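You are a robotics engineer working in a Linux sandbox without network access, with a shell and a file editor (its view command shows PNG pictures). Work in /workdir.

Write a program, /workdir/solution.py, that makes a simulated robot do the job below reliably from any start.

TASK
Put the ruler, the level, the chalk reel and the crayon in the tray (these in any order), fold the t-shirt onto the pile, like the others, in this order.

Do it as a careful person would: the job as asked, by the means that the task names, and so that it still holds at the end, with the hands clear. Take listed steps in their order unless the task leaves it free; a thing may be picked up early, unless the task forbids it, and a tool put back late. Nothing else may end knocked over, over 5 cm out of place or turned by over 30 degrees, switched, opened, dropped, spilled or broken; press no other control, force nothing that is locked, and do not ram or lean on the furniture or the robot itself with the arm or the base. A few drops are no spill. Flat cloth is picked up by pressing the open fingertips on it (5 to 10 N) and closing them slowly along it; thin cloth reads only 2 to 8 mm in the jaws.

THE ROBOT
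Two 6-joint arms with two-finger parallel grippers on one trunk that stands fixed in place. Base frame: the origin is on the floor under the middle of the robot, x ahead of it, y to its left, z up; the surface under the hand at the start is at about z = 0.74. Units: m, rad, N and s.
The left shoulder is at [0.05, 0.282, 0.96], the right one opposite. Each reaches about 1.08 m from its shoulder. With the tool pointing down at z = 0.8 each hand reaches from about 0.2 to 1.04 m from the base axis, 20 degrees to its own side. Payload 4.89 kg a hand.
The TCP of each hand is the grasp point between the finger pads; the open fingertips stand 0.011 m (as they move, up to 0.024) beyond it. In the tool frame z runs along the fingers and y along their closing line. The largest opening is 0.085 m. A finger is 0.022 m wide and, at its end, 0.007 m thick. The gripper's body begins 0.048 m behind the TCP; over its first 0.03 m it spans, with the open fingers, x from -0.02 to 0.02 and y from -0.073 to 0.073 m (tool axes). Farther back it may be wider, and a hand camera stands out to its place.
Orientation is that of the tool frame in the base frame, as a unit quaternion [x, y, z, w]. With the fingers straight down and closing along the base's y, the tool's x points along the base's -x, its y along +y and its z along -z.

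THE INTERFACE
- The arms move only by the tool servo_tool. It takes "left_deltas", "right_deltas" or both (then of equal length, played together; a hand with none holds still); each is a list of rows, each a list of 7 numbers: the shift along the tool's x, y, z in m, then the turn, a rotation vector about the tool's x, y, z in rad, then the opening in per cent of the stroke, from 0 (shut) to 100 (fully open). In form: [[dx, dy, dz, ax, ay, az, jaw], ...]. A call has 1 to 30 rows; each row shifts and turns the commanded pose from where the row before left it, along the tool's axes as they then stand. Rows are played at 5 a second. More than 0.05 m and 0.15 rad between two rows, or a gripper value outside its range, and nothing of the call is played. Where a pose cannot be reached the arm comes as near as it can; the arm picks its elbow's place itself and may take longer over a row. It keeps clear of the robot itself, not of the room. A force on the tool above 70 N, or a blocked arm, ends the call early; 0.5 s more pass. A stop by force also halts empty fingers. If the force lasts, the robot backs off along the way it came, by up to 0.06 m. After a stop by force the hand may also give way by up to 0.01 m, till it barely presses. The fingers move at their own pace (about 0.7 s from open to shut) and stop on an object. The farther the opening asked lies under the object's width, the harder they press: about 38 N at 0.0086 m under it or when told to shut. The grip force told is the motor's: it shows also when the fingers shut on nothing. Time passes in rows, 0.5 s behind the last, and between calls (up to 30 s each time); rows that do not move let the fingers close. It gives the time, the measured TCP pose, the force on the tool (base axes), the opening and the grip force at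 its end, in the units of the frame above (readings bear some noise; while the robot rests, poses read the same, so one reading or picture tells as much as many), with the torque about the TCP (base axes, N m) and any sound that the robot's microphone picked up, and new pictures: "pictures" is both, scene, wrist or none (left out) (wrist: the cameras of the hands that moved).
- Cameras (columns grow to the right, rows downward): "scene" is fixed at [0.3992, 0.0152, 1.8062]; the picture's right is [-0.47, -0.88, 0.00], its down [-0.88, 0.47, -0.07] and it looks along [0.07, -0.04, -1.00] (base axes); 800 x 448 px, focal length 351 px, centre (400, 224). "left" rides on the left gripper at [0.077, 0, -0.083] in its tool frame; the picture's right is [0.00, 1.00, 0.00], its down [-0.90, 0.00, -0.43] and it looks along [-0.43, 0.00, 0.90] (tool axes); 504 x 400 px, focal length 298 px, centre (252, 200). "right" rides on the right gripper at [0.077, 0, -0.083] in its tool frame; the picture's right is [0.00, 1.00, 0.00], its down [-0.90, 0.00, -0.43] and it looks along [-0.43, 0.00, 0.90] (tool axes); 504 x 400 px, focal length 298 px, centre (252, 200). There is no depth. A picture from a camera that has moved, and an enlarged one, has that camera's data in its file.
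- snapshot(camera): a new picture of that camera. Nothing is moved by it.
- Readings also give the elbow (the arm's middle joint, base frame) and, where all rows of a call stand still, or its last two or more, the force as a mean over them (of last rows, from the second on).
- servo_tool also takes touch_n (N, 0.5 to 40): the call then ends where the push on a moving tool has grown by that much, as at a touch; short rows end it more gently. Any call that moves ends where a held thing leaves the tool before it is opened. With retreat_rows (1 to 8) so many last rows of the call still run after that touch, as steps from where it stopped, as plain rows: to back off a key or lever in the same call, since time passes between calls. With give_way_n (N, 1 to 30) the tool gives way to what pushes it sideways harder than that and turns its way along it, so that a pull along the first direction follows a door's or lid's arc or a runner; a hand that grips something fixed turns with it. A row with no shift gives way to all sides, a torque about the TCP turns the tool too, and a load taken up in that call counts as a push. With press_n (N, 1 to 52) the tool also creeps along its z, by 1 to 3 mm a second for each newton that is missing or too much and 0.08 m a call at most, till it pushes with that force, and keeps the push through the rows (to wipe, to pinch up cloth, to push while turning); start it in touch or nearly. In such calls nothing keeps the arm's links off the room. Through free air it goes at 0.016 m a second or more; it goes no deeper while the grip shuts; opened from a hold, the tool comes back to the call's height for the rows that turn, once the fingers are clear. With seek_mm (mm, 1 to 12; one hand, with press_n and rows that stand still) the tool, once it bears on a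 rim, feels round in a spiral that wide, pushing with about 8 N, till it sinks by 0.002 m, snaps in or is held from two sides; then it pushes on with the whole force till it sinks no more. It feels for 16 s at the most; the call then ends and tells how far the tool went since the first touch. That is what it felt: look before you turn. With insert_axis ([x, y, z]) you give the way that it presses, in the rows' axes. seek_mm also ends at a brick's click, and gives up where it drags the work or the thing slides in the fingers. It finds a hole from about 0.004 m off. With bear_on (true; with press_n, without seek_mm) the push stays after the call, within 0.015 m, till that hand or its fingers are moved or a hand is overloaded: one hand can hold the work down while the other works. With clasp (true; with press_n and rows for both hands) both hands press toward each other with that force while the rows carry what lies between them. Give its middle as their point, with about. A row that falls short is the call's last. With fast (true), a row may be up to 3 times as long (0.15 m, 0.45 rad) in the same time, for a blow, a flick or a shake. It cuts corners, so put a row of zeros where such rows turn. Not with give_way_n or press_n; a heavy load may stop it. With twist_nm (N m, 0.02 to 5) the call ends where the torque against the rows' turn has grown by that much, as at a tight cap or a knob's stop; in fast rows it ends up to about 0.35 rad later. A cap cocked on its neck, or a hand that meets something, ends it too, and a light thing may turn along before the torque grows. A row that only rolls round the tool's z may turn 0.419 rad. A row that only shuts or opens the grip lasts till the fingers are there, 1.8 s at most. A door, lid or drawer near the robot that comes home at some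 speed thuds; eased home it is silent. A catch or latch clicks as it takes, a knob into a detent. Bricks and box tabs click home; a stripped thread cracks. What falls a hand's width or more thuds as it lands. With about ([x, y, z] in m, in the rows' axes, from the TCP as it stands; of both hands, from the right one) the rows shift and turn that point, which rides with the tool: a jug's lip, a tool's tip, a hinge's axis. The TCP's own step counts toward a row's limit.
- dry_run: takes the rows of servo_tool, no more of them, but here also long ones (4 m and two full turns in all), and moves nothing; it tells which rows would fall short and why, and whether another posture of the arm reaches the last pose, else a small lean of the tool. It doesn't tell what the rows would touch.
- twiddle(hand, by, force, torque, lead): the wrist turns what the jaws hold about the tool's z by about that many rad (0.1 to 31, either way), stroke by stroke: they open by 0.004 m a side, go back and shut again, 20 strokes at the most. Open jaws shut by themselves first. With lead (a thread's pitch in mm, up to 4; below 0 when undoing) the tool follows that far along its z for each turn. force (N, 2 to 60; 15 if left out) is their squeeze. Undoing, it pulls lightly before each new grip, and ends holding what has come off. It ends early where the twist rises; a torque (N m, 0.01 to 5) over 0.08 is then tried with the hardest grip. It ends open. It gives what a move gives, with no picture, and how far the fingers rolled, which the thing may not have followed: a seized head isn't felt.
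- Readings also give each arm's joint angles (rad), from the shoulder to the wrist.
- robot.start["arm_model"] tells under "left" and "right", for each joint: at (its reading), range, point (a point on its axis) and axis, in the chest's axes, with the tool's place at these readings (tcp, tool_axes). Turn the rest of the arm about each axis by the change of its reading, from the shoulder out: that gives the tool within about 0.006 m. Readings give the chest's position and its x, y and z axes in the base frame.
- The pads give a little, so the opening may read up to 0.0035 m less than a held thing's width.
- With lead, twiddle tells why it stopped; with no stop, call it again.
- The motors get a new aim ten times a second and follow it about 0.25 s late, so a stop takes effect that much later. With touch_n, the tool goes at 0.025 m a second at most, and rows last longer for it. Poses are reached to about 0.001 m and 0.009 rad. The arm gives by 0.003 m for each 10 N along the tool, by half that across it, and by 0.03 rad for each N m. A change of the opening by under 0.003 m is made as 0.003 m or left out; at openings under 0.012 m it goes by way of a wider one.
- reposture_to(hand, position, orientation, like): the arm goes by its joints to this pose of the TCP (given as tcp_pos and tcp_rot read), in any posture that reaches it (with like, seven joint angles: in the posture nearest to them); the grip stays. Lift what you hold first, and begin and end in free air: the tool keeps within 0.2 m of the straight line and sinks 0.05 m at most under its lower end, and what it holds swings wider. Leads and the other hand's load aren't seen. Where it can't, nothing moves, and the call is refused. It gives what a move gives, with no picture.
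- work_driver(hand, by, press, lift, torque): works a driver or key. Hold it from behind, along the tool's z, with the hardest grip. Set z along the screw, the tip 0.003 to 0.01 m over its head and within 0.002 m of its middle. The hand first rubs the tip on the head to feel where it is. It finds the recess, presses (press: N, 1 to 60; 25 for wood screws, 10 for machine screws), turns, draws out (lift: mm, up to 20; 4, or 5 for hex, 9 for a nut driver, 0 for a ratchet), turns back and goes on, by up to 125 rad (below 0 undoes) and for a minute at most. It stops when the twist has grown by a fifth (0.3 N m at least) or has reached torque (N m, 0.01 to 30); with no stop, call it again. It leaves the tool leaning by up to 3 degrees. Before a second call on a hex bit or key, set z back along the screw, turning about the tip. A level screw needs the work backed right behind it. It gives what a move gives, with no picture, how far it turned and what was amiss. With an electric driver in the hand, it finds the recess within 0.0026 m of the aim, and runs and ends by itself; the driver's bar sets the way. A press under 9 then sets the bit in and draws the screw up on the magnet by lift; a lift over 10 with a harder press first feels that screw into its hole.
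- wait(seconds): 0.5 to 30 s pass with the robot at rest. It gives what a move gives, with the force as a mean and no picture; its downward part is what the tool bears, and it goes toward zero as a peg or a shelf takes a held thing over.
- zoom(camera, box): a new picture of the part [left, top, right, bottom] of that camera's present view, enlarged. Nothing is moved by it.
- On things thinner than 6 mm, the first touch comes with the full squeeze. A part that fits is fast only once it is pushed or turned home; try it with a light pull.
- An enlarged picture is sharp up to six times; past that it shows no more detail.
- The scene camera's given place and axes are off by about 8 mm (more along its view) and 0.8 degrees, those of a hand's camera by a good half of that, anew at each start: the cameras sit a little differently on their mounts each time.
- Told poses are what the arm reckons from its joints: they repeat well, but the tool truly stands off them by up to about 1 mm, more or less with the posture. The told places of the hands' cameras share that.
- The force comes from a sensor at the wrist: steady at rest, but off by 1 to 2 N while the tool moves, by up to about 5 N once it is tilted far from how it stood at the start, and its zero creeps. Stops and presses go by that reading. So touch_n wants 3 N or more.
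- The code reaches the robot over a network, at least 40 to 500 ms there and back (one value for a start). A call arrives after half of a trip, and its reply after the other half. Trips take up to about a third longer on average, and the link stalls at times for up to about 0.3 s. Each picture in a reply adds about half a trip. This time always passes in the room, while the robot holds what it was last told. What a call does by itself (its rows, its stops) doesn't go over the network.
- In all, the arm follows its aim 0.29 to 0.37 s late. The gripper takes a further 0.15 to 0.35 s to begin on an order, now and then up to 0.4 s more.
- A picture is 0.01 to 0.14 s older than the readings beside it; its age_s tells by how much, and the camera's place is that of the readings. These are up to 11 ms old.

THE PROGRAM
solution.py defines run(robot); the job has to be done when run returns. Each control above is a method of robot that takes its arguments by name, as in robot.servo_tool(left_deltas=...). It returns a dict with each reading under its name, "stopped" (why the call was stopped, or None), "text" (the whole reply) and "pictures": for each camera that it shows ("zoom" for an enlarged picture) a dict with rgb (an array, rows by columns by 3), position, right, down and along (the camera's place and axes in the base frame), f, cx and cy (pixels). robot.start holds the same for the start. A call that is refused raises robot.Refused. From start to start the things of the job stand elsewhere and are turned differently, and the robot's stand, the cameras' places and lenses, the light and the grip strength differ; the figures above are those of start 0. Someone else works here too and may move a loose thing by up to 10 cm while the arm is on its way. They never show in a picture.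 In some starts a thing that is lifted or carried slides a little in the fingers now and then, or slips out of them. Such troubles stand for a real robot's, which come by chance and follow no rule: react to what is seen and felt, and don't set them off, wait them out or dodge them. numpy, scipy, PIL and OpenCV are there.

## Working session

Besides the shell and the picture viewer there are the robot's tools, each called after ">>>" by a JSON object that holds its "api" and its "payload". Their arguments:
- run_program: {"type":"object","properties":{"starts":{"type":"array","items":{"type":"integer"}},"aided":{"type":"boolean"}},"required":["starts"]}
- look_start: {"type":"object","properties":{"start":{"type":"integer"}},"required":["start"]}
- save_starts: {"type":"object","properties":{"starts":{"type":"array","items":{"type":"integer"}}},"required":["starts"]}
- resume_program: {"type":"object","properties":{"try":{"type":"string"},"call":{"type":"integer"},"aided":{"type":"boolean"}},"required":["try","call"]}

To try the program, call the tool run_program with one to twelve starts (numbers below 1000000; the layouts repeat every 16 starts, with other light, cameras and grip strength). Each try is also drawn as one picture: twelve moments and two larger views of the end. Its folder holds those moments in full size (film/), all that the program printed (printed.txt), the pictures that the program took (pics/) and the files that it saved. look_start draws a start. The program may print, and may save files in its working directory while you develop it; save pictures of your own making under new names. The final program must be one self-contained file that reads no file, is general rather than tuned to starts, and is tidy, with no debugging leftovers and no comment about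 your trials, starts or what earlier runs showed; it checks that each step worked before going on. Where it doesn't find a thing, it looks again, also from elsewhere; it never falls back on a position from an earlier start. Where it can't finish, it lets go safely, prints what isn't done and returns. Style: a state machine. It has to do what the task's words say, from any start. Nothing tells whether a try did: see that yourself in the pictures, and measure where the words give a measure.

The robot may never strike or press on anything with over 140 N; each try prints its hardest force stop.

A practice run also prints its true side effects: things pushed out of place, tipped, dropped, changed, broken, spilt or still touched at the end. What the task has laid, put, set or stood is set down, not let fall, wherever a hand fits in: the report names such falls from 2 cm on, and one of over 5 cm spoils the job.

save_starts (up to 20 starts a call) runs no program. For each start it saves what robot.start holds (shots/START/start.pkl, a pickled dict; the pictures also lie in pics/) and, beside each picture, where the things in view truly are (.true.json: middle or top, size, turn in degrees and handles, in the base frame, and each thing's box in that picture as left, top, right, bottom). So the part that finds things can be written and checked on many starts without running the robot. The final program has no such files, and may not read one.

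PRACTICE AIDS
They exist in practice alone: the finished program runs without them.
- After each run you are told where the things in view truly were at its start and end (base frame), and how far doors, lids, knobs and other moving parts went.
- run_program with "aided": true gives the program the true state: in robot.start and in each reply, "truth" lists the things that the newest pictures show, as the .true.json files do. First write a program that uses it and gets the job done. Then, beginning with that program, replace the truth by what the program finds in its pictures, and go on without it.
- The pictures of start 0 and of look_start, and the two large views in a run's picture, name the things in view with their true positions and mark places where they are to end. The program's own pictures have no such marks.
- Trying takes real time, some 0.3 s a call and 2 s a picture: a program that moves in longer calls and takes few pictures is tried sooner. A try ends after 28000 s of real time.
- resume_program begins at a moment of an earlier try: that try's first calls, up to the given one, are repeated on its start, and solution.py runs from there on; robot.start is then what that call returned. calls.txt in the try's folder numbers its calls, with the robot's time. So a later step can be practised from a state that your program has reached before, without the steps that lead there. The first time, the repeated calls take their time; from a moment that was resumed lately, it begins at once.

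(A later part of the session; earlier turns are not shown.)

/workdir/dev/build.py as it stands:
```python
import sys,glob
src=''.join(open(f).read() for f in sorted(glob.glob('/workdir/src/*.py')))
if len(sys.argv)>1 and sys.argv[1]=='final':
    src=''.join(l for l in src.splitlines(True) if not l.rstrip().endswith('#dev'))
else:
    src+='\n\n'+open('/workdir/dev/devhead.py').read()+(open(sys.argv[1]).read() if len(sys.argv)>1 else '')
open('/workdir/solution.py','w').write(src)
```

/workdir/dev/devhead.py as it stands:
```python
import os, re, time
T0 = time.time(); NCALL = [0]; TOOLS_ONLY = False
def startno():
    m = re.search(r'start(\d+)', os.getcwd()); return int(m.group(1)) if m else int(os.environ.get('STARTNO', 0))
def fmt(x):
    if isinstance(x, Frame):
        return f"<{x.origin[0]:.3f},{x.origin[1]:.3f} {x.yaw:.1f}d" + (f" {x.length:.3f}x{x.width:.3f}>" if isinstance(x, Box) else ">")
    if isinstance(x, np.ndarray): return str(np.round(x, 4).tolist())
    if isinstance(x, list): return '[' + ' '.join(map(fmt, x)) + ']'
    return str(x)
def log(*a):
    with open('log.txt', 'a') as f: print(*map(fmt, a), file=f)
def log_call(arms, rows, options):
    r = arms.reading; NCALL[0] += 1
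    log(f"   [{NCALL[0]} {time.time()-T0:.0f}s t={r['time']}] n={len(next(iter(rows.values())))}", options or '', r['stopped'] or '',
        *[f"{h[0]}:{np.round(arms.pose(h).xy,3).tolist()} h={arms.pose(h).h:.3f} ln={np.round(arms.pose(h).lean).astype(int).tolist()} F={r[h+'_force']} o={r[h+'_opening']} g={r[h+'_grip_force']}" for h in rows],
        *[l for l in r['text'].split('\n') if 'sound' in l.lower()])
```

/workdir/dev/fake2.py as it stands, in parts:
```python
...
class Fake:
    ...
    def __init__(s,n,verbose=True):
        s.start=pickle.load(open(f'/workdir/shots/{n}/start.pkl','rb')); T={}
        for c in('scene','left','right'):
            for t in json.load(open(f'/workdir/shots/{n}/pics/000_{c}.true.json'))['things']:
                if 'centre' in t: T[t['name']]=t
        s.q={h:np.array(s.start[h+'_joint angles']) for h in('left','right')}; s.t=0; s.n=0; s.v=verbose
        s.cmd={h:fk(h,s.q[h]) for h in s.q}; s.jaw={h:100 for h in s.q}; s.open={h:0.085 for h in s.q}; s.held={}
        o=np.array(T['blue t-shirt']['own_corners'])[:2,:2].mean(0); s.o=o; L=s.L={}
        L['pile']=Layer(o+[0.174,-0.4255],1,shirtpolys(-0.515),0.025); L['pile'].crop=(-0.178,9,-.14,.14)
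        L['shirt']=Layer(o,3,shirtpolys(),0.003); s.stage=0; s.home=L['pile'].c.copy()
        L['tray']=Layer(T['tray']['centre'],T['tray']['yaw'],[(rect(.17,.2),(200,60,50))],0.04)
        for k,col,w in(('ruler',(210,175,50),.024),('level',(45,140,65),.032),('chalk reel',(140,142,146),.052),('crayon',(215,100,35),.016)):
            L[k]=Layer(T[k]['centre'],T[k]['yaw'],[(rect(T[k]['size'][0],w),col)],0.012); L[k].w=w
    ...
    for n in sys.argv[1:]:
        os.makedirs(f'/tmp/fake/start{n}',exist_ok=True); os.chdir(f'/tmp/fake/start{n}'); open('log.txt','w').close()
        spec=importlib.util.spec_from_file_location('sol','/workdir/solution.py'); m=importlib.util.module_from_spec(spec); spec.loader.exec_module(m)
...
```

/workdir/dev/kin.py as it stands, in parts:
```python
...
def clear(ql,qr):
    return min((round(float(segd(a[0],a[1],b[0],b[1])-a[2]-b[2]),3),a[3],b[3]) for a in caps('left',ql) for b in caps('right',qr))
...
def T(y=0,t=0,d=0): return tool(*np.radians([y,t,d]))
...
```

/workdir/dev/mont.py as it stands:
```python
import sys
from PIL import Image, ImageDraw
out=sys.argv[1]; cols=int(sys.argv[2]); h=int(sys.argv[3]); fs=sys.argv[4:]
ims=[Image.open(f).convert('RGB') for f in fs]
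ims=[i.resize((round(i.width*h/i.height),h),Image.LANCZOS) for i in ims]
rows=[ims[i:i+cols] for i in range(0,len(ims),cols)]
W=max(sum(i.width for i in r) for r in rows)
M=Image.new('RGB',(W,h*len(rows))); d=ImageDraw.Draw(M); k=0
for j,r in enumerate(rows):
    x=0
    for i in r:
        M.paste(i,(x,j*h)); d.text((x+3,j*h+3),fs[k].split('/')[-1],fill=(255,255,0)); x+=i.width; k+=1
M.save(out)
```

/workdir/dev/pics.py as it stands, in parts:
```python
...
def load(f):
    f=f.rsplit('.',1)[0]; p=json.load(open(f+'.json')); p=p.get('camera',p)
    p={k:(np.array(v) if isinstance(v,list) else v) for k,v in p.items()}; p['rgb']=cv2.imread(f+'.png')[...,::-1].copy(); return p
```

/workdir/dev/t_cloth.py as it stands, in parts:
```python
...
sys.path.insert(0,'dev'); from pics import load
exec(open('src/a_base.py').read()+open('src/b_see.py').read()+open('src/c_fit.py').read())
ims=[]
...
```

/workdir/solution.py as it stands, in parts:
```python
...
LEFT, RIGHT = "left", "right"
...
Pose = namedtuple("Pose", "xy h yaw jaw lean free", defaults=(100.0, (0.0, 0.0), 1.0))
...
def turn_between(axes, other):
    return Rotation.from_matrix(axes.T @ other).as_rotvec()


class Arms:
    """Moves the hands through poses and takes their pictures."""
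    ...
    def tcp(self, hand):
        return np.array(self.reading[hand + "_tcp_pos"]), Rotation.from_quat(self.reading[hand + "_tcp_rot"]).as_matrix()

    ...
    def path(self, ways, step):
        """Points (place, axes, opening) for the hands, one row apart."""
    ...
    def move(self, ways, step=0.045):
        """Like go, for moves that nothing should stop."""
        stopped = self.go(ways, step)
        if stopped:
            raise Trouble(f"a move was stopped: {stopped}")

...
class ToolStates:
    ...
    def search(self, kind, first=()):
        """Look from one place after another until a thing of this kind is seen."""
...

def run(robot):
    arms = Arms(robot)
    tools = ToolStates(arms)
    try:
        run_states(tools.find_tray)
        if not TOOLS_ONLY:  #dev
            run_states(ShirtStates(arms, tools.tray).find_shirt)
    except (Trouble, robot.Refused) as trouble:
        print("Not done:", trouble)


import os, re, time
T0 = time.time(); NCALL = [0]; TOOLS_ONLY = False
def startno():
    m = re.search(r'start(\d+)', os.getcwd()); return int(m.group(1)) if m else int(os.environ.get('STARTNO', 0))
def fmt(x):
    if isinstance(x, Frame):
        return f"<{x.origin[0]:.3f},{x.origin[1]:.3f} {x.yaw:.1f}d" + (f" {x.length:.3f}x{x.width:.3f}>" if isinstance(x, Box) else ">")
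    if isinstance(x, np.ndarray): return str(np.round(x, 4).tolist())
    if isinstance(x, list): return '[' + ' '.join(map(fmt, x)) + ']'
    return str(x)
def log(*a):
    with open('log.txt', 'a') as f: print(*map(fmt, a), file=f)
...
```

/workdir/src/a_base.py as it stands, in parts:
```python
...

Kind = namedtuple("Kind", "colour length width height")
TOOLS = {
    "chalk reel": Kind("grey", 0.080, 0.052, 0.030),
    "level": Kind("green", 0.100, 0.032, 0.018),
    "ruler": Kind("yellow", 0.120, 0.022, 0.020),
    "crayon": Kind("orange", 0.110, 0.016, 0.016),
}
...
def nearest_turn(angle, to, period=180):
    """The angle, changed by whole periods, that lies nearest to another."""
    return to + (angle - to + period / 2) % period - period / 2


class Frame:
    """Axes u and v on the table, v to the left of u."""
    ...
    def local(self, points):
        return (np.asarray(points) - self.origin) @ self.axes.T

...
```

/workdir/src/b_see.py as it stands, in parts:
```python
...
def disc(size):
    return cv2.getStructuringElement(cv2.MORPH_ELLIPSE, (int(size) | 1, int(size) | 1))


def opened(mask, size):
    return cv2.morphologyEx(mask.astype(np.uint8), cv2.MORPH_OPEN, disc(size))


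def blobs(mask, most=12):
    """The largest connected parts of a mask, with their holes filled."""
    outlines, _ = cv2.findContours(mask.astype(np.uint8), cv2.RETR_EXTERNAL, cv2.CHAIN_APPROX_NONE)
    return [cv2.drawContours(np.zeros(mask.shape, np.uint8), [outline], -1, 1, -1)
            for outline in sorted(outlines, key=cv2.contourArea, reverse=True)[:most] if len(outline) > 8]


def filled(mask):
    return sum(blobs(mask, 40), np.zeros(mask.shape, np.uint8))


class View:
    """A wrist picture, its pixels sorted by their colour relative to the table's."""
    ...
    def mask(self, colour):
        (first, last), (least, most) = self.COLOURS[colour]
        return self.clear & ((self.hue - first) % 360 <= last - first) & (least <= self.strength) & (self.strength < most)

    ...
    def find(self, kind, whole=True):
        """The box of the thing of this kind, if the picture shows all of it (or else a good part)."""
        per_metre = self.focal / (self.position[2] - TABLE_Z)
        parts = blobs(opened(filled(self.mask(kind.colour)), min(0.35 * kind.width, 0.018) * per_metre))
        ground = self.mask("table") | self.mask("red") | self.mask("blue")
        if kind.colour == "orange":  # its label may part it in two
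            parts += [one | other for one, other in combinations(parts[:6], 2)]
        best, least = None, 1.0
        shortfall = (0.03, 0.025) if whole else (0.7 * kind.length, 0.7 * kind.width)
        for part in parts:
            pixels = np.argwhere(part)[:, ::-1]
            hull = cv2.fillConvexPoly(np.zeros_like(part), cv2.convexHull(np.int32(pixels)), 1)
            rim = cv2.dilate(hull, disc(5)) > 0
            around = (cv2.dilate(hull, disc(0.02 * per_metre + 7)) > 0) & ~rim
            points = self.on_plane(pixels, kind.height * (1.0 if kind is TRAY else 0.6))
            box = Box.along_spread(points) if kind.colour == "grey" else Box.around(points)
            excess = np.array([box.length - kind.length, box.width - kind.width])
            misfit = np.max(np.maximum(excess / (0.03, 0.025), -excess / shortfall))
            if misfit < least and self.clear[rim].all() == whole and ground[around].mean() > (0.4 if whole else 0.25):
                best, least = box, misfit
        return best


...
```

```bash
cd /workdir; for s in 2 13 11; do echo "--- $s"; tail -32 runs/009_start$s/log.txt | cut -c1-170; ls runs/009_start$s/pics | tail -3; done
```

```text
--- 2
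   [40 131s t=106.7] n=13   l:[0.595, 0.076] h=0.399 ln=[-13, 0] F=[0.1, -0.6, 0.1] o=0.0851 g=0.1
== take_tool
   [41 136s t=110.7] n=13   l:[0.542, 0.059] h=0.150 ln=[0, 0] F=[-0.4, 0.5, 0.3] o=0.0851 g=0.1
crayon <0.542,0.076 -86.7d 0.132x0.022>
   [42 139s t=113.1] n=3   l:[0.542, 0.077] h=0.045 ln=[0, 0] F=[-0.1, -0.1, 0.1] o=0.0376 g=0.1
   [43 143s t=115.7] n=1 {'touch_n': 5} stopped in row 1 (left hand): the force on the tool changed by as much as was asked; the commanded pose now lies on the row's line
   [44 144s t=117.1] n=3   l:[0.543, 0.077] h=0.120 ln=[0, 0] F=[0.3, 0.3, -0.3] o=0.0376 g=0.0
== choose_tool
   [45 147s t=120.5] n=13   l:[0.595, 0.077] h=0.399 ln=[-13, 0] F=[0.1, 0.3, -0.2] o=0.0851 g=0.0
== take_tool
   [46 153s t=124.6] n=13   l:[0.543, 0.06] h=0.150 ln=[0, 0] F=[0.2, 0.2, 0.7] o=0.0851 g=0.1
crayon <0.542,0.077 -86.7d 0.131x0.022>
   [47 156s t=127.0] n=3   l:[0.542, 0.077] h=0.045 ln=[0, 0] F=[0.4, 0.0, 0.4] o=0.038 g=0.0
   [48 159s t=129.5] n=1 {'touch_n': 5} stopped in row 1 (left hand): the force on the tool changed by as much as was asked; the commanded pose now lies on the row's line
   [49 160s t=130.9] n=3   l:[0.543, 0.077] h=0.120 ln=[0, 0] F=[0.4, -0.1, -0.3] o=0.038 g=0.0
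== choose_tool
   [50 164s t=134.3] n=13   l:[0.595, 0.076] h=0.399 ln=[-12, 0] F=[0.3, -0.3, -0.3] o=0.0851 g=0.0
== take_tool
   [51 169s t=138.2] n=13   l:[0.541, 0.059] h=0.150 ln=[0, 0] F=[0.0, 0.1, 0.0] o=0.0851 g=0.0
crayon <0.542,0.076 -86.7d 0.132x0.022>
   [52 172s t=140.0] n=3   l:[0.543, 0.076] h=0.045 ln=[0, 0] F=[-0.3, 0.3, 0.2] o=0.038 g=0.0
   [53 174s t=142.3] n=1 {'touch_n': 5} stopped in row 1 (left hand): the force on the tool changed by as much as was asked; the commanded pose now lies on the row's line
   [54 176s t=143.8] n=3   l:[0.542, 0.076] h=0.120 ln=[0, 0] F=[0.5, 0.3, 0.2] o=0.038 g=0.0
== choose_tool
   [55 179s t=147.2] n=13   l:[0.593, 0.075] h=0.399 ln=[-12, 0] F=[0.3, 0.4, -0.1] o=0.0851 g=0.0
== take_tool
   [56 183s t=151.1] n=13   l:[0.542, 0.059] h=0.151 ln=[0, 0] F=[0.3, -0.2, 0.2] o=0.0851 g=0.2
crayon <0.542,0.077 -86.7d 0.132x0.022>
   [57 186s t=153.5] n=3   l:[0.542, 0.076] h=0.045 ln=[0, 0] F=[-0.4, -0.1, 0.5] o=0.038 g=0.0
   [58 188s t=155.9] n=1 {'touch_n': 5} stopped in row 1 (left hand): the force on the tool changed by as much as was asked; the commanded pose now lies on the row's line
   [59 190s t=157.3] n=3   l:[0.542, 0.077] h=0.120 ln=[0, 0] F=[0.1, 0.2, -0.6] o=0.038 g=0.0
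== choose_tool
097_left.png
100_left.json
100_left.png
--- 13
   [36 106s t=81.7] n=10   l:[0.693, 0.169] h=0.398 ln=[-13, 0] F=[0.9, 0.1, -0.7] o=0.0848 g=0.0
== take_tool
   [37 111s t=84.5] n=10   l:[0.648, 0.151] h=0.150 ln=[0, 0] F=[0.3, 0.7, 0.5] o=0.0848 g=0.0
crayon <0.641,0.168 -68.5d 0.128x0.029>
   [38 113s t=85.9] n=3   l:[0.641, 0.168] h=0.045 ln=[0, 0] F=[0.2, 0.2, 0.4] o=0.0449 g=0.1
   [39 115s t=88.1] n=1 {'touch_n': 5} stopped in row 1 (left hand): the force on the tool changed by as much as was asked; the commanded pose now lies on the row's line,
   [40 117s t=89.3] n=3   l:[0.641, 0.169] h=0.120 ln=[0, 0] F=[0.3, 0.3, -1.2] o=0.0449 g=0.0
== choose_tool
   [41 120s t=92.0] n=10   l:[0.694, 0.169] h=0.398 ln=[-13, 0] F=[0.2, 0.5, -0.5] o=0.0848 g=0.0
== take_tool
   [42 124s t=94.9] n=10   l:[0.647, 0.152] h=0.149 ln=[0, 0] F=[0.8, 1.0, 0.3] o=0.0848 g=0.0
crayon <0.642,0.169 -68.6d 0.128x0.029>
   [43 127s t=96.3] n=3   l:[0.641, 0.169] h=0.045 ln=[0, 0] F=[0.8, 1.3, -0.2] o=0.0449 g=0.0
   [44 129s t=98.6] n=1 {'touch_n': 5} stopped in row 1 (left hand): the force on the tool changed by as much as was asked; the commanded pose now lies on the row's line,
   [45 130s t=99.8] n=3   l:[0.641, 0.169] h=0.120 ln=[0, 0] F=[0.0, 0.5, -0.7] o=0.0449 g=0.1
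== choose_tool
   [46 133s t=102.4] n=10   l:[0.691, 0.17] h=0.399 ln=[-12, 0] F=[-0.1, 1.0, -0.4] o=0.0848 g=0.1
== take_tool
   [47 137s t=105.3] n=10   l:[0.65, 0.151] h=0.150 ln=[0, 0] F=[0.2, 0.8, 0.0] o=0.0848 g=0.0
crayon <0.641,0.168 -68.7d 0.128x0.029>
   [48 139s t=106.6] n=3   l:[0.64, 0.169] h=0.045 ln=[0, 0] F=[0.3, 0.8, 0.1] o=0.0449 g=0.0
   [49 142s t=108.9] n=1 {'touch_n': 5} stopped in row 1 (left hand): the force on the tool changed by as much as was asked; the commanded pose now lies on the row's line
   [50 144s t=110.1] n=3   l:[0.641, 0.168] h=0.120 ln=[0, 0] F=[0.7, 0.0, -0.2] o=0.0449 g=0.0
== choose_tool
   [51 146s t=112.9] n=10   l:[0.692, 0.168] h=0.399 ln=[-12, 0] F=[0.9, 1.0, -1.4] o=0.0848 g=0.0
== take_tool
   [52 150s t=115.8] n=10   l:[0.648, 0.15] h=0.151 ln=[0, 0] F=[-0.1, 0.6, -0.3] o=0.0848 g=0.0
crayon <0.641,0.169 -68.6d 0.128x0.029>
   [53 153s t=117.1] n=3   l:[0.641, 0.169] h=0.044 ln=[0, 0] F=[0.4, 0.4, -0.1] o=0.0449 g=0.1
   [54 155s t=119.3] n=1 {'touch_n': 5} stopped in row 1 (left hand): the force on the tool changed by as much as was asked; the commanded pose now lies on the row's line
   [55 157s t=120.5] n=3   l:[0.64, 0.169] h=0.120 ln=[0, 0] F=[0.2, 0.7, -1.0] o=0.0449 g=0.0
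== choose_tool
085_left.png
088_left.json
088_left.png
--- 11
== find_tray
   [1 1s t=1.5] n=4   r:[0.479, -0.52] h=0.340 ln=[0, 0] F=[0.0, 0.4, 0.4] o=0.0852 g=0.1
   [2 3s t=2.9] n=4   l:[0.492, 0.17] h=0.399 ln=[-12, 0] F=[0.1, -0.1, 0.0] o=0.0852 g=0.1
   [3 6s t=5.3] n=3   l:[0.577, 0.107] h=0.399 ln=[-13, 0] F=[0.0, -0.4, 0.0] o=0.0852 g=0.0
   [4 12s t=9.7] n=13   l:[0.531, 0.157] h=0.298 ln=[-1, -12] F=[1.1, 0.3, 0.3] o=0.0852 g=0.1
   [5 18s t=15.7] n=26   l:[0.52, 0.053] h=0.299 ln=[1, 12] F=[-0.2, -0.8, 0.2] o=0.0852 g=0.3
tray <0.532,0.103 1.0d 0.205x0.174> [-0.0069, 0.0021]
== choose_tool
   [6 23s t=19.3] n=14   l:[0.572, 0.054] h=0.399 ln=[-12, 0] F=[-0.1, -0.1, -0.4] o=0.0852 g=0.1
== take_tool
   [7 28s t=22.8] n=13   l:[0.624, -0.338] h=0.152 ln=[10, -14] F=[1.0, 0.3, 0.7] o=0.0852 g=0.1
   [8 30s t=24.2] n=3   l:[0.63, -0.41] h=0.150 ln=[18, -26] F=[0.5, 1.1, 1.0] o=0.0852 g=0.1
== choose_tool
   [9 34s t=27.7] n=13   l:[0.682, -0.12] h=0.399 ln=[5, -15] F=[-0.2, 0.1, -0.1] o=0.0852 g=0.1
== take_tool
   [10 39s t=31.2] n=13   l:[0.63, -0.409] h=0.149 ln=[18, -26] F=[1.0, 1.7, 1.5] o=0.0852 g=0.1
== choose_tool
   [11 44s t=34.7] n=13   l:[0.682, -0.118] h=0.397 ln=[5, -16] F=[0.5, 0.3, 0.4] o=0.0852 g=0.0
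== take_tool
   [12 49s t=38.2] n=13   l:[0.628, -0.41] h=0.149 ln=[18, -26] F=[1.4, 0.6, 1.5] o=0.0852 g=0.1
== choose_tool
   [13 53s t=41.7] n=13   l:[0.682, -0.12] h=0.399 ln=[5, -15] F=[0.6, 0.1, 0.7] o=0.0852 g=0.0
== take_tool
   [14 58s t=45.2] n=13   l:[0.63, -0.411] h=0.150 ln=[18, -27] F=[0.7, 0.8, 1.1] o=0.0852 g=0.0
== choose_tool
   [15 63s t=48.7] n=13   l:[0.681, -0.119] h=0.399 ln=[5, -15] F=[0.4, 0.3, 0.4] o=0.0852 g=0.0
== take_tool
   [16 68s t=52.2] n=13   l:[0.629, -0.41] h=0.150 ln=[18, -26] F=[1.0, 1.3, 1.6] o=0.0852 g=0.1
== choose_tool
035_left.png
038_left.json
038_left.png
```

```bash
cd /workdir; python3 dev/mont.py v/a.png 3 400 runs/009_start2/pics/097_left.png runs/009_start2/pics/100_left.png runs/009_start13/pics/088_left.png runs/009_start11/pics/0{11,13,35}_left.png 2>&1 | tail -1; ls runs/009_start11/pics/*.png | xargs -n1 basename | tr '\n' ' '; cat dev/pics.py; head -c 700 runs/009_start11/pics/035_left.json
```

```text
000_left.png 000_right.png 000_scene.png 003_left.png 006_left.png 008_left.png 011_left.png 013_left.png 016_left.png 018_left.png 020_left.png 023_left.png 025_left.png 028_left.png 030_left.png 033_left.png 035_left.png 038_left.png import json,numpy as np,cv2
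def load(f):
    f=f.rsplit('.',1)[0]; p=json.load(open(f+'.json')); p=p.get('camera',p)
    p={k:(np.array(v) if isinstance(v,list) else v) for k,v in p.items()}; p['rgb']=cv2.imread(f+'.png')[...,::-1].copy(); return p
{"position": [0.5946, -0.0916, 1.2348], "right": [0.0051, 0.965, -0.2622], "down": [0.8616, 0.1289, 0.491], "along": [0.5075, -0.2284, -0.8308], "f": 297.6, "cx": 252.0, "cy": 200.0, "age_s": 0.033}
```

View /workdir/v/a.png

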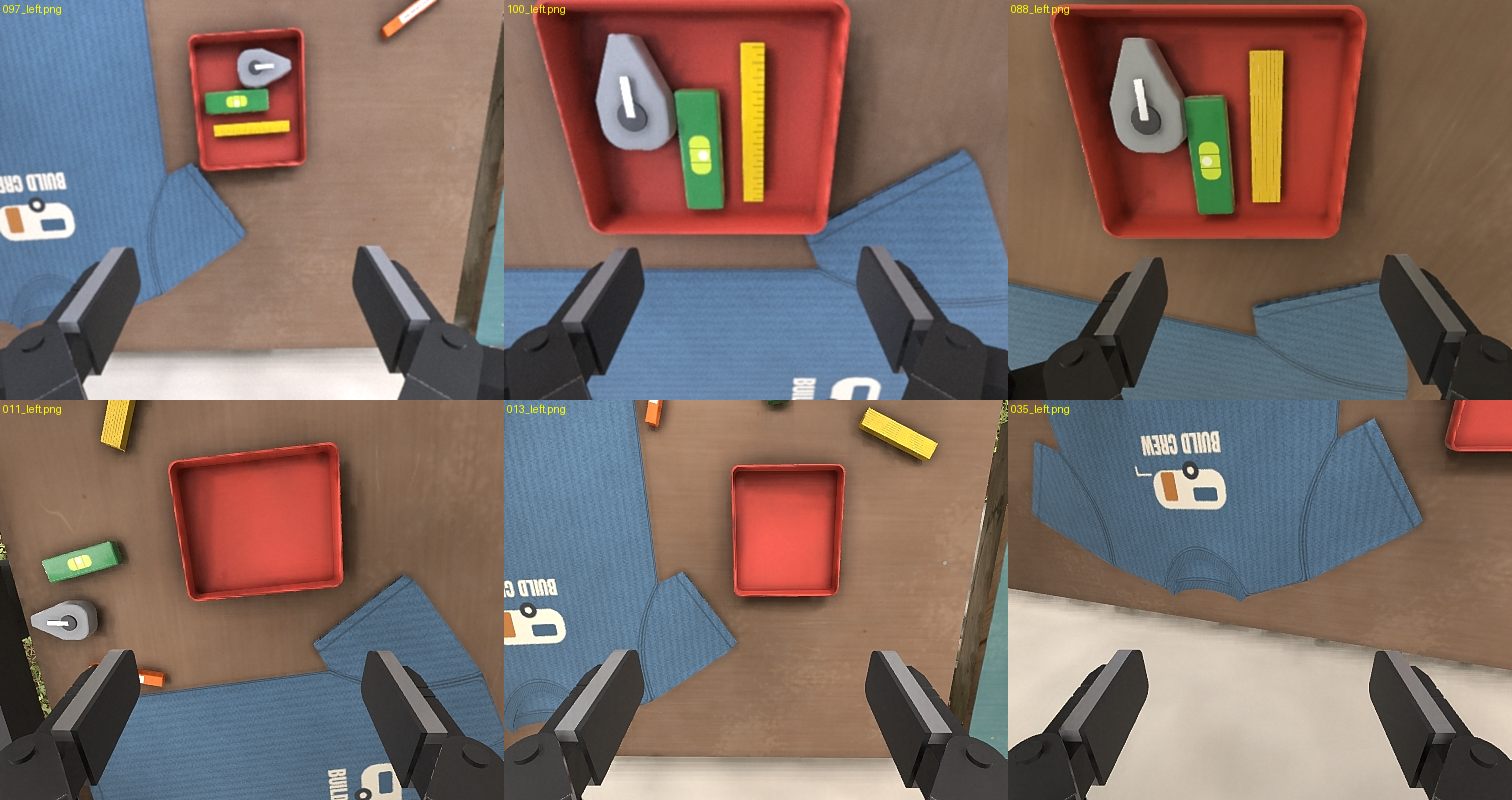

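```bash
cd /workdir; python3 - <<'E'
p='src/b_see.py'; s=open(p).read()
s=s.replace('''            if misfit < least and self.clear[rim].all() == whole and ground[around].mean() > (0.4 if whole else 0.25):
''','''            box.share, box.ground = mask[hull > 0].mean(), ground[around].mean()  #dev
            if (misfit < least and self.clear[rim].all() == whole and mask[hull > 0].mean() > kind.share
                    and ground[around].mean() > (0.4 if whole else 0.25)):
''')
s=s.replace('''        parts = blobs(opened(filled(self.mask(kind.colour)), min(0.35 * kind.width, 0.018) * per_metre))
''','''        mask = self.mask(kind.colour)
        parts = blobs(opened(filled(mask), min(0.35 * kind.width, 0.018) * per_metre))
''')
open(p,'w').write(s)
p='src/a_base.py'; s=open(p).read()
s=s.replace('''Kind = namedtuple("Kind", "colour length width height")''','''# A thing's colour, the least share of it that has this colour, and its size.
Kind = namedtuple("Kind", "colour share length width height")''')
for c in ('grey','green','yellow','orange','red'): s=s.replace(f'Kind("{c}", ',f'Kind("{c}", 0.0, ')
open(p,'w').write(s)
E
python3 dev/build.py
cat > dev/t_find.py <<'E'
import sys,glob,json,re,numpy as np,collections
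sys.path[:0]=['/workdir','/workdir/dev']
import solution as m; from pics import load
R=collections.defaultdict(list)
for d in sys.argv[1:]:
    n=int(re.search(r'start(\d+)',d).group(1))%16; T={}
    for c in('scene','left','right'):
        for t in json.load(open(f'/workdir/shots/{n}/pics/000_{c}.true.json'))['things']:
            if 'centre' in t: T[t['name']]=t
    tray=m.Frame(T['tray']['centre'][:2],m.nearest_turn(T['tray']['yaw']+90,0))
    slot={'chalk reel':-0.052,'level':-0.004,'ruler':0.037,'crayon':0.07}
    for f in sorted(glob.glob(d+'/pics/*_left.png')):
        v=m.View(load(f))
        for k,kind in [*m.TOOLS.items(),('tray',m.TRAY)]:
            b=v.find(kind)
            if not b: continue
            ok=np.linalg.norm(b.origin-T[k]['centre'][:2])<0.025 or (k!='tray' and abs(tray.local(b.origin)[0]-slot[k])<0.018 and abs(tray.local(b.origin)[1])<0.05)
            R[k,bool(ok)].append((round(float(b.share),2),round(float(b.ground),2),f[5:-9].replace('/pics',''),m.fmt(b)))
for k in sorted(R):
    L=sorted(R[k]); print(k,len(L),'share',L[0][0],L[len(L)//2][0],L[-1][0],'ground min',min(x[1] for x in L))
    for x in (L[:2] if k[1] else L[-4:]): print('     ',x)
E
python3 dev/t_find.py runs/009_*
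```

```text
('chalk reel', False) 6 share 0.96 0.97 0.98 ground min 0.87
      (0.96, 0.88, '009_start11/030', '<0.622,-0.389 -85.0d 0.069x0.032>')
      (0.97, 0.87, '009_start11/020', '<0.622,-0.388 -85.4d 0.068x0.032>')
      (0.97, 0.88, '009_start11/025', '<0.622,-0.389 -84.9d 0.069x0.032>')
      (0.98, 0.91, '009_start11/016', '<0.630,-0.384 -85.2d 0.065x0.030>')
('chalk reel', True) 68 share 0.97 0.98 0.99 ground min 0.42
      (0.97, 0.83, '009_start14/080', '<0.461,0.075 -83.3d 0.080x0.054>')
      (0.97, 0.83, '009_start2/089', '<0.444,0.091 -85.3d 0.080x0.056>')
('crayon', False) 30 share 0.07 0.12 0.16 ground min 0.92
      (0.15, 0.92, '009_start2/080', '<0.538,0.075 -86.7d 0.130x0.025>')
      (0.15, 0.92, '009_start2/089', '<0.538,0.075 -86.8d 0.129x0.025>')
      (0.15, 0.93, '009_start2/097', '<0.538,0.075 -86.7d 0.130x0.025>')
      (0.16, 0.92, '009_start2/071', '<0.538,0.076 -86.6d 0.131x0.025>')
('crayon', True) 19 share 0.3 0.46 0.61 ground min 0.72
      (0.3, 1.0, '009_start2/003', '<0.364,0.327 -53.5d 0.113x0.020>')
      (0.3, 1.0, '009_start2/016', '<0.363,0.327 -53.4d 0.112x0.020>')
('level', True) 67 share 0.82 0.92 0.96 ground min 0.7
      (0.82, 1.0, '009_start14/003', '<0.319,0.121 -8.7d 0.104x0.035>')
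      (0.85, 1.0, '009_start2/003', '<0.312,0.065 4.7d 0.103x0.036>')
('ruler', True) 55 share 0.81 0.96 0.98 ground min 0.78
      (0.81, 0.78, '009_start7/003', '<0.341,0.368 -13.5d 0.091x0.028>')
      (0.9, 0.98, '009_start14/006', '<0.414,0.237 -27.3d 0.126x0.032>')
('tray', True) 49 share 0.65 0.88 0.99 ground min 0.88
      (0.65, 1.0, '009_start0/068', '<0.666,0.130 -1.2d 0.203x0.173>')
      (0.66, 1.0, '009_start7/070', '<0.563,0.317 -18.0d 0.203x0.173>')
```

```bash
cd /workdir; python3 - <<'E'
p='src/b_see.py'; s=open(p).read()
s=s.replace('''            if (misfit < least and self.clear[rim].all() == whole and mask[hull > 0].mean() > kind.share
                    and ground[around].mean() > (0.4 if whole else 0.25)):
''','''            if misfit < least and self.clear[rim].all() == whole and ground[around].mean() > (0.35 if whole else 0.25):
''')
s=s.replace('''        mask = self.mask(kind.colour)
        parts''','''        mask = self.mask(kind.colour)
        if kind.colour == "orange":  # where yellow meets red, it looks orange too
            mask &= ~cv2.dilate(opened(self.mask("yellow"), 3), disc(9))
        parts''')
s=s.replace("shortfall = (0.03, 0.025) if whole","shortfall = (0.025, 0.012) if whole")
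open(p,'w').write(s)
p='src/a_base.py'; s=open(p).read()
s=s.replace('''# A thing's colour, the least share of it that has this colour, and its size.
Kind = namedtuple("Kind", "colour share length width height")''','''Kind = namedtuple("Kind", "colour length width height")''')
for c in ('grey','green','yellow','orange','red'): s=s.replace(f'Kind("{c}", 0.0, ',f'Kind("{c}", ')
open(p,'w').write(s)
E
python3 dev/build.py; python3 dev/t_find.py runs/009_*; grep -h -B1 -A3 "set down" runs/009_start0/log.txt | cut -c1-250 | head -24; grep -h "set down\|ound" runs/009_*/log.txt | cut -c1-100 | tr '\n' ';'
```

```text
('chalk reel', False) 1 share 0.85 0.85 0.85 ground min 0.81
      (0.85, 0.81, '009_start11/013', '<0.686,-0.323 -87.0d 0.095x0.077>')
('chalk reel', True) 68 share 0.97 0.98 0.99 ground min 0.42
      (0.97, 0.83, '009_start14/080', '<0.461,0.075 -83.3d 0.080x0.054>')
      (0.97, 0.83, '009_start2/089', '<0.444,0.091 -85.3d 0.080x0.056>')
('crayon', True) 19 share 0.3 0.46 0.61 ground min 0.72
      (0.3, 1.0, '009_start2/003', '<0.364,0.327 -53.5d 0.113x0.020>')
      (0.3, 1.0, '009_start2/016', '<0.363,0.327 -53.4d 0.112x0.020>')
('level', True) 67 share 0.82 0.92 0.96 ground min 0.7
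      (0.82, 1.0, '009_start14/003', '<0.319,0.121 -8.7d 0.104x0.035>')
      (0.85, 1.0, '009_start2/003', '<0.312,0.065 4.7d 0.103x0.036>')
('ruler', True) 54 share 0.9 0.96 0.98 ground min 0.87
      (0.9, 0.98, '009_start14/006', '<0.414,0.237 -27.3d 0.126x0.032>')
      (0.93, 0.9, '009_start2/018', '<0.293,0.166 -32.1d 0.103x0.027>')
('tray', True) 49 share 0.65 0.88 0.99 ground min 0.88
      (0.65, 1.0, '009_start0/068', '<0.666,0.130 -1.2d 0.203x0.173>')
      (0.66, 1.0, '009_start7/070', '<0.563,0.317 -18.0d 0.203x0.173>')
   [10 43s t=35.8] n=13 {'touch_n': 4} stopped in row 13 (left hand): the force on the tool changed by as much as was asked; the commanded pose now lies on the row's line, as far along as the tool got l:[0.611, 0.154] h=0.012 ln=[0, 0] F=[0.6, -0.3, 
set down chalk reel (0, 0) 0.0043
   [11 45s t=37.5] n=1   l:[0.611, 0.154] h=0.012 ln=[0, 0] F=[-0.4, -0.9, -0.7] o=0.0621 g=0.1
   [12 47s t=39.2] n=3   l:[0.61, 0.154] h=0.121 ln=[0, 0] F=[0.6, -0.5, -0.9] o=0.0621 g=0.1
== check_tray
--
   [19 76s t=60.8] n=13 {'touch_n': 4} stopped in row 13 (left hand): the force on the tool changed by as much as was asked; the commanded pose now lies on the row's line, as far along as the tool got l:[0.659, 0.107] h=0.009 ln=[0, -1] F=[0.4, -1.3,
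set down level (0, 0) 0.0002
   [20 78s t=62.5] n=1   l:[0.659, 0.107] h=0.009 ln=[0, -1] F=[0.5, -1.1, 0.2] o=0.0419 g=0.1
   [21 80s t=64.2] n=3   l:[0.658, 0.106] h=0.120 ln=[0, -1] F=[0.7, -0.2, -1.0] o=0.0419 g=0.0
== check_tray
--
   [28 103s t=85.8] n=13 {'touch_n': 4} stopped in row 13 (left hand): the force on the tool changed by as much as was asked; the commanded pose now lies on the row's line, as far along as the tool got l:[0.7, 0.127] h=0.008 ln=[0, 0] F=[1.3, -0.5, 0
set down ruler (0, 0) -0.0001
   [29 105s t=87.2] n=1   l:[0.7, 0.127] h=0.007 ln=[0, 0] F=[1.1, -0.5, -0.7] o=0.0336 g=0.1
   [30 107s t=89.0] n=3   l:[0.699, 0.127] h=0.120 ln=[0, 0] F=[0.5, 0.1, -0.5] o=0.0336 g=0.0
== check_tray
--
   [37 134s t=111.4] n=13 {'touch_n': 4} stopped in row 13 (left hand): the force on the tool changed by as much as was asked; the commanded pose now lies on the row's line, as far along as the tool got l:[0.733, 0.125] h=0.008 ln=[0, 0] F=[0.7, -0.4
set down crayon (0, 0) -0.0001
   [38 136s t=113.2] n=1   l:[0.733, 0.125] h=0.008 ln=[0, 0] F=[1.0, -0.3, 0.7] o=0.0256 g=0.1
   [39 137s t=114.8] n=3   l:[0.734, 0.126] h=0.120 ln=[0, 0] F=[1.0, -0.6, -1.3] o=0.0259 g=0.0
== check_tray
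set down chalk reel (0, 0) 0.0043;set down level (0, 0) 0.0002;set down ruler (0, 0) -0.0001;set down crayon (0, 0) -0.0001;set down chalk reel (0, 0) -0.0001;set down level (0, 0) 0.0001;set down ruler (0, 0) -0.0;set down chalk reel (0, 0) 0.0003;set down level (0, 0) 0.0;set down ruler (0, 0) 0.0001;set down chalk reel (0, 0) -0.0004;set down level (0, 0) -0.0001;set down ruler (0, 0) -0.0001;set down chalk reel (0, 0) 0.0068;set down level (0, 0) 0.0;set down ruler (0, 0) -0.0;set down crayon (0, 0) -0.0003;
```

```bash
cd /workdir; sed -i 's|excess / (0.03, 0.025)|excess / (0.025, 0.018)|' src/b_see.py; python3 dev/build.py; python3 dev/t_find.py runs/009_* | grep -v '^  '; grep -l dry_run dev/*.py; grep -h -A12 "dry_run" dev/e2.py dev/e3.py dev/e5.py dev/e6.py 2>/dev/null | head -50; grep -h -i "clear\|itself" runs/00[1-5]_*/printed.txt runs/00[1-5]_*/log.txt 2>/dev/null | cut -c1-400 | head -8
```

```text
('chalk reel', True) 68 share 0.97 0.98 0.99 ground min 0.42
('crayon', True) 19 share 0.3 0.46 0.61 ground min 0.72
('level', True) 67 share 0.82 0.92 0.96 ground min 0.7
('ruler', True) 54 share 0.9 0.96 0.98 ground min 0.87
('tray', True) 49 share 0.65 0.88 0.99 ground min 0.88
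```

```bash
cd /workdir; ls runs; grep -l "dry" runs/*/calls.txt; grep -h -m3 "dry" runs/00*/calls.txt | cut -c1-300 | head; grep -rh -i "short" runs/00[1-8]_*/log.txt runs/00[1-8]_*/printed.txt | cut -c1-330 | head -8
```

```text
002_start1
003_start1
004_start0
004_start1
004_start12
004_start15
005_start0
005_start11
005_start12
005_start15
005_start4
005_start8
006_start0
006_start11
006_start12
006_start15
006_start4
006_start8
007_start11
007_start2
007_start4
007_start9
008_start0
008_start1
008_start11
008_start12
008_start6
008_start7
009_start0
009_start11
009_start13
009_start14
009_start2
009_start7
   SHORT 0.01 : [[1.0, 0.0, -0.0001], [0.0, 1.0, 0.0001], [0.0001, -0.0001, 1.0]]
   SHORT 0.008 : [[1.0, 0.0, 0.0], [0.0, 1.0, 0.0], [0.0, 0.0, 1.0]]
   SHORT 0.125 : [[1.0, 0.0, 0.0001], [0.0, 1.0, -0.0001], [-0.0001, 0.0001, 1.0]]
   SHORT 0.047 : [[1.0, -0.0001, 0.0001], [0.0001, 1.0, -0.0001], [-0.0001, 0.0001, 1.0]]
   SHORT 0.109 : [[1.0, -0.0001, 0.0], [0.0001, 1.0, 0.0], [0.0, 0.0, 1.0]]
   SHORT 0.056 : [[1.0, -0.0001, 0.0], [0.0001, 1.0, 0.0], [0.0, 0.0, 1.0]]
   SHORT 0.018 : [[1.0, -0.0001, 0.0], [0.0001, 1.0, 0.0], [0.0, 0.0, 1.0]]
   SHORT 0.105 : [[1.0, 0.0, 0.0], [0.0, 1.0, 0.0001], [0.0, -0.0001, 1.0]]
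```

```bash
cd /workdir; cat > dev/mkdry.py <<'E'
import sys,os,pickle; sys.path[:0]=['/workdir','/workdir/dev']
import fake2; from fake2 import *
import solution as m
out=[]
class F(Fake):
    def events(s,D,kw,old):
        Fake.events(s,D,kw,old)
        if len(D)==2 and s.stage>=1:
            c=clear(s.q['left'],s.q['right'])
            if c[0]<0.12: out.append((c,*[np.r_[s.cmd[h][0],Rot.from_matrix(s.cmd[h][1]).as_quat()].round(4).tolist() for h in('left','right')]))
for n in (0,11,12):
    os.chdir(f'/tmp/fake/start{n}'); m.run(F(n,False))
seen={}
for o in out: seen.setdefault((round(o[0][0]/0.004),o[0][1:]),o)
L=sorted(seen.values()); print(len(L))
open('/workdir/dev/v_dry.py','w').write('PAIRS='+repr(L)+'''
def run(robot):
    a=Arms(robot)
    a.move({LEFT:[Pose((0.6,0.05),0.2,-175)],RIGHT:[Pose((0.36,-0.45),0.2,0)]})
    for c,l,r in PAIRS:
        rows={}
        for h,g in((LEFT,l),(RIGHT,r)):
            p,R=a.tcp(h); rows[h+'_deltas']=[[*map(float,R.T@(np.array(g[:3])-p)),*map(float,turn_between(R,Rotation.from_quat(g[3:]).as_matrix())),0.]]
        t=robot.dry_run(**rows)['text']
        log(c,l[:3],r[:3],t[:330].replace('\\n',' '))
''')
E
python3 dev/mkdry.py; python3 dev/build.py dev/v_dry.py
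```

```text
27
```

>>> {"api": "run_program", "payload": {"starts": [12]}}

```text
start 12: the program ran to its end; ended at 13 s after 28 calls; force stops 0; side effects: none; picture: runs/010_start12/film.png
truly, at the start (base frame, m): ruler middle [0.265, 0.253, 0.748], turned 83.0 degrees; tray top [0.535, 0.246, 0.744], turned 76.0 degrees; level middle [0.36, 0.356, 0.749], turned 93.0 degrees; chalk reel middle [0.346, 0.25, 0.755], turned -171.0 degrees; crayon middle [0.306, 0.151, 0.748], turned -13.0 degrees; blue t-shirt middle [0.585, -0.219, 0.742], its own corners (two of the hem, then the upper outer ends) [[0.205, 0.01, 0.742], [0.231, -0.487, 0.742], [0.786, -0.571, 0.741], [0.748, 0.152, 0.742]], the middle of its top edge [0.898, -0.203, 0.742], 100% lying open; tray middle [0.535, 0.246, 0.76], turned -104.0 degrees
truly, at the end (base frame, m): ruler middle [0.265, 0.253, 0.748], turned 83.0 degrees; tray top [0.535, 0.246, 0.744], turned 76.0 degrees; level middle [0.36, 0.356, 0.749], turned 93.0 degrees; chalk reel middle [0.346, 0.25, 0.755], turned -171.0 degrees; crayon middle [0.306, 0.151, 0.748], turned -13.0 degrees; blue t-shirt middle [0.585, -0.219, 0.742], its own corners (two of the hem, then the upper outer ends) [[0.205, 0.01, 0.742], [0.231, -0.487, 0.742], [0.786, -0.571, 0.741], [0.748, 0.152, 0.742]], the middle of its top edge [0.898, -0.203, 0.742], 100% lying open; folded blue t-shirt middle [0.394, -0.664, 0.769], turned -89.0 degrees; tray middle [0.535, 0.246, 0.76], turned -104.0 degrees; folded blue t-shirt middle [0.411, -0.659, 0.749], turned -91.0 degrees
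```

```bash
cd /workdir; cut -c1-330 runs/010_start12/log.txt
```

```text
   [1 8s t=5.8] n=25   l:[0.6, 0.05] h=0.200 ln=[0, 0] F=[-0.4, 0.4, -0.2] o=0.0851 g=0.0 r:[0.359, -0.45] h=0.200 ln=[0, 0] F=[0.0, 0.6, 0.5] o=0.0851 g=0.2
(0.076, 'w2', 'w3') [0.4934 -0.3987 0.8388] [0.2479 -0.4024 0.8372] every row is in reach
(0.081, 'w2', 'w3') [0.5949 0.0744 0.8947] [0.4105 -0.0143 0.9162] every row is in reach
(0.086, 'w2', 'w3') [0.6108 0.043 0.8793] [0.3916 -0.0033 0.8901] every row is in reach
(0.088, 'w2', 'sh') [0.4905 -0.5121 0.818] [0.246 -0.5325 0.821] every row is in reach
(0.089, 'w2', 'w2') [0.579 0.1059 0.9101] [0.4294 -0.0254 0.9422] every row is in reach
(0.09, 'w2', 'w3') [0.4928 -0.3455 0.844] [0.2443 -0.3472 0.8426] every row is in reach
(0.091, 'w2', 'sh') [0.4905 -0.5121 0.8447] [0.246 -0.5325 0.8477] every row is in reach
(0.091, 'w2', 'w2') [0.4633 0.1622 0.9101] [0.2781 0.0474 0.9422] every row is in reach
(0.093, 'w2', 'w3') [0.4911 -0.4569 0.8364] [0.2476 -0.4706 0.8364] every row is in reach
(0.094, 'w2', 'sh') [0.4902 -0.5114 0.8708] [0.246 -0.5325 0.8744] every row is in reach
(0.098, 'w2', 'w3') [0.6264 -0.1336 1.1794] [0.375 -0.1401 1.1797] every row is in reach
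(0.1, 'w2', 'w3') [0.6265 -0.0434 1.272] [0.3736 -0.0484 1.272] every row is in reach
(0.101, 'w2', 'sh') [0.4907 -0.4935 0.8309] [0.2465 -0.5122 0.8328] every row is in reach
(0.102, 'w2', 'w2') [0.626 -0.2338 1.0831] [0.3767 -0.2431 1.0842] every row is in reach
(0.103, 'w2', 'sh') [0.4907 -0.4995 0.8714] [0.2469 -0.5179 0.8741] every row is in reach
(0.103, 'w2', 'w2') [0.6259 -0.2538 1.0638] [0.377 -0.2637 1.0651] every row is in reach
(0.105, 'grip', 'fing') [0.5631 0.1373 0.9255] [0.4484 -0.0364 0.9683] every row is in reach
(0.106, 'w2', 'w3') [0.6268 -0.2546 1.0291] [0.377 -0.2634 1.03] every row is in reach
(0.107, 'w2', 'sh') [0.4903 -0.4987 0.8975] [0.2469 -0.5179 0.9008] every row is in reach
(0.107, 'w2', 'w3') [0.6277 -0.0547 1.2368] [0.3743 -0.0598 1.2368] every row is in reach
(0.109, 'w2', 'w2') [0.4687 0.0566 0.8948] [0.2593 -0.0359 0.9161] every row is in reach
(0.112, 'w2', 'sh') [0.4866 -0.4683 0.9047] [0.2564 -0.5299 0.9147] every row is in reach
(0.114, 'w2', 'w3') [0.6215 -0.1465 0.8634] [0.3982 -0.2042 0.8721] every row is in reach
(0.115, 'w2', 'w2') [0.608 -0.1087 0.8767] [0.4132 -0.2111 0.8941] every row is in reach
(0.118, 'w2', 'w3') [0.632 -0.1196 1.0254] [0.3782 -0.1286 1.0254] every row is in reach
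(0.119, 'w2', 'w2') [0.6376 -0.376 0.8421] [0.387 -0.389 0.844] every row is in reach
(0.119, 'w2', 'w3') [0.6327 -0.1304 0.9901] [0.3789 -0.14 0.9902] every row is in reach
```

```bash
cd /workdir; python3 dev/build.py
```

```text
(no output)
```

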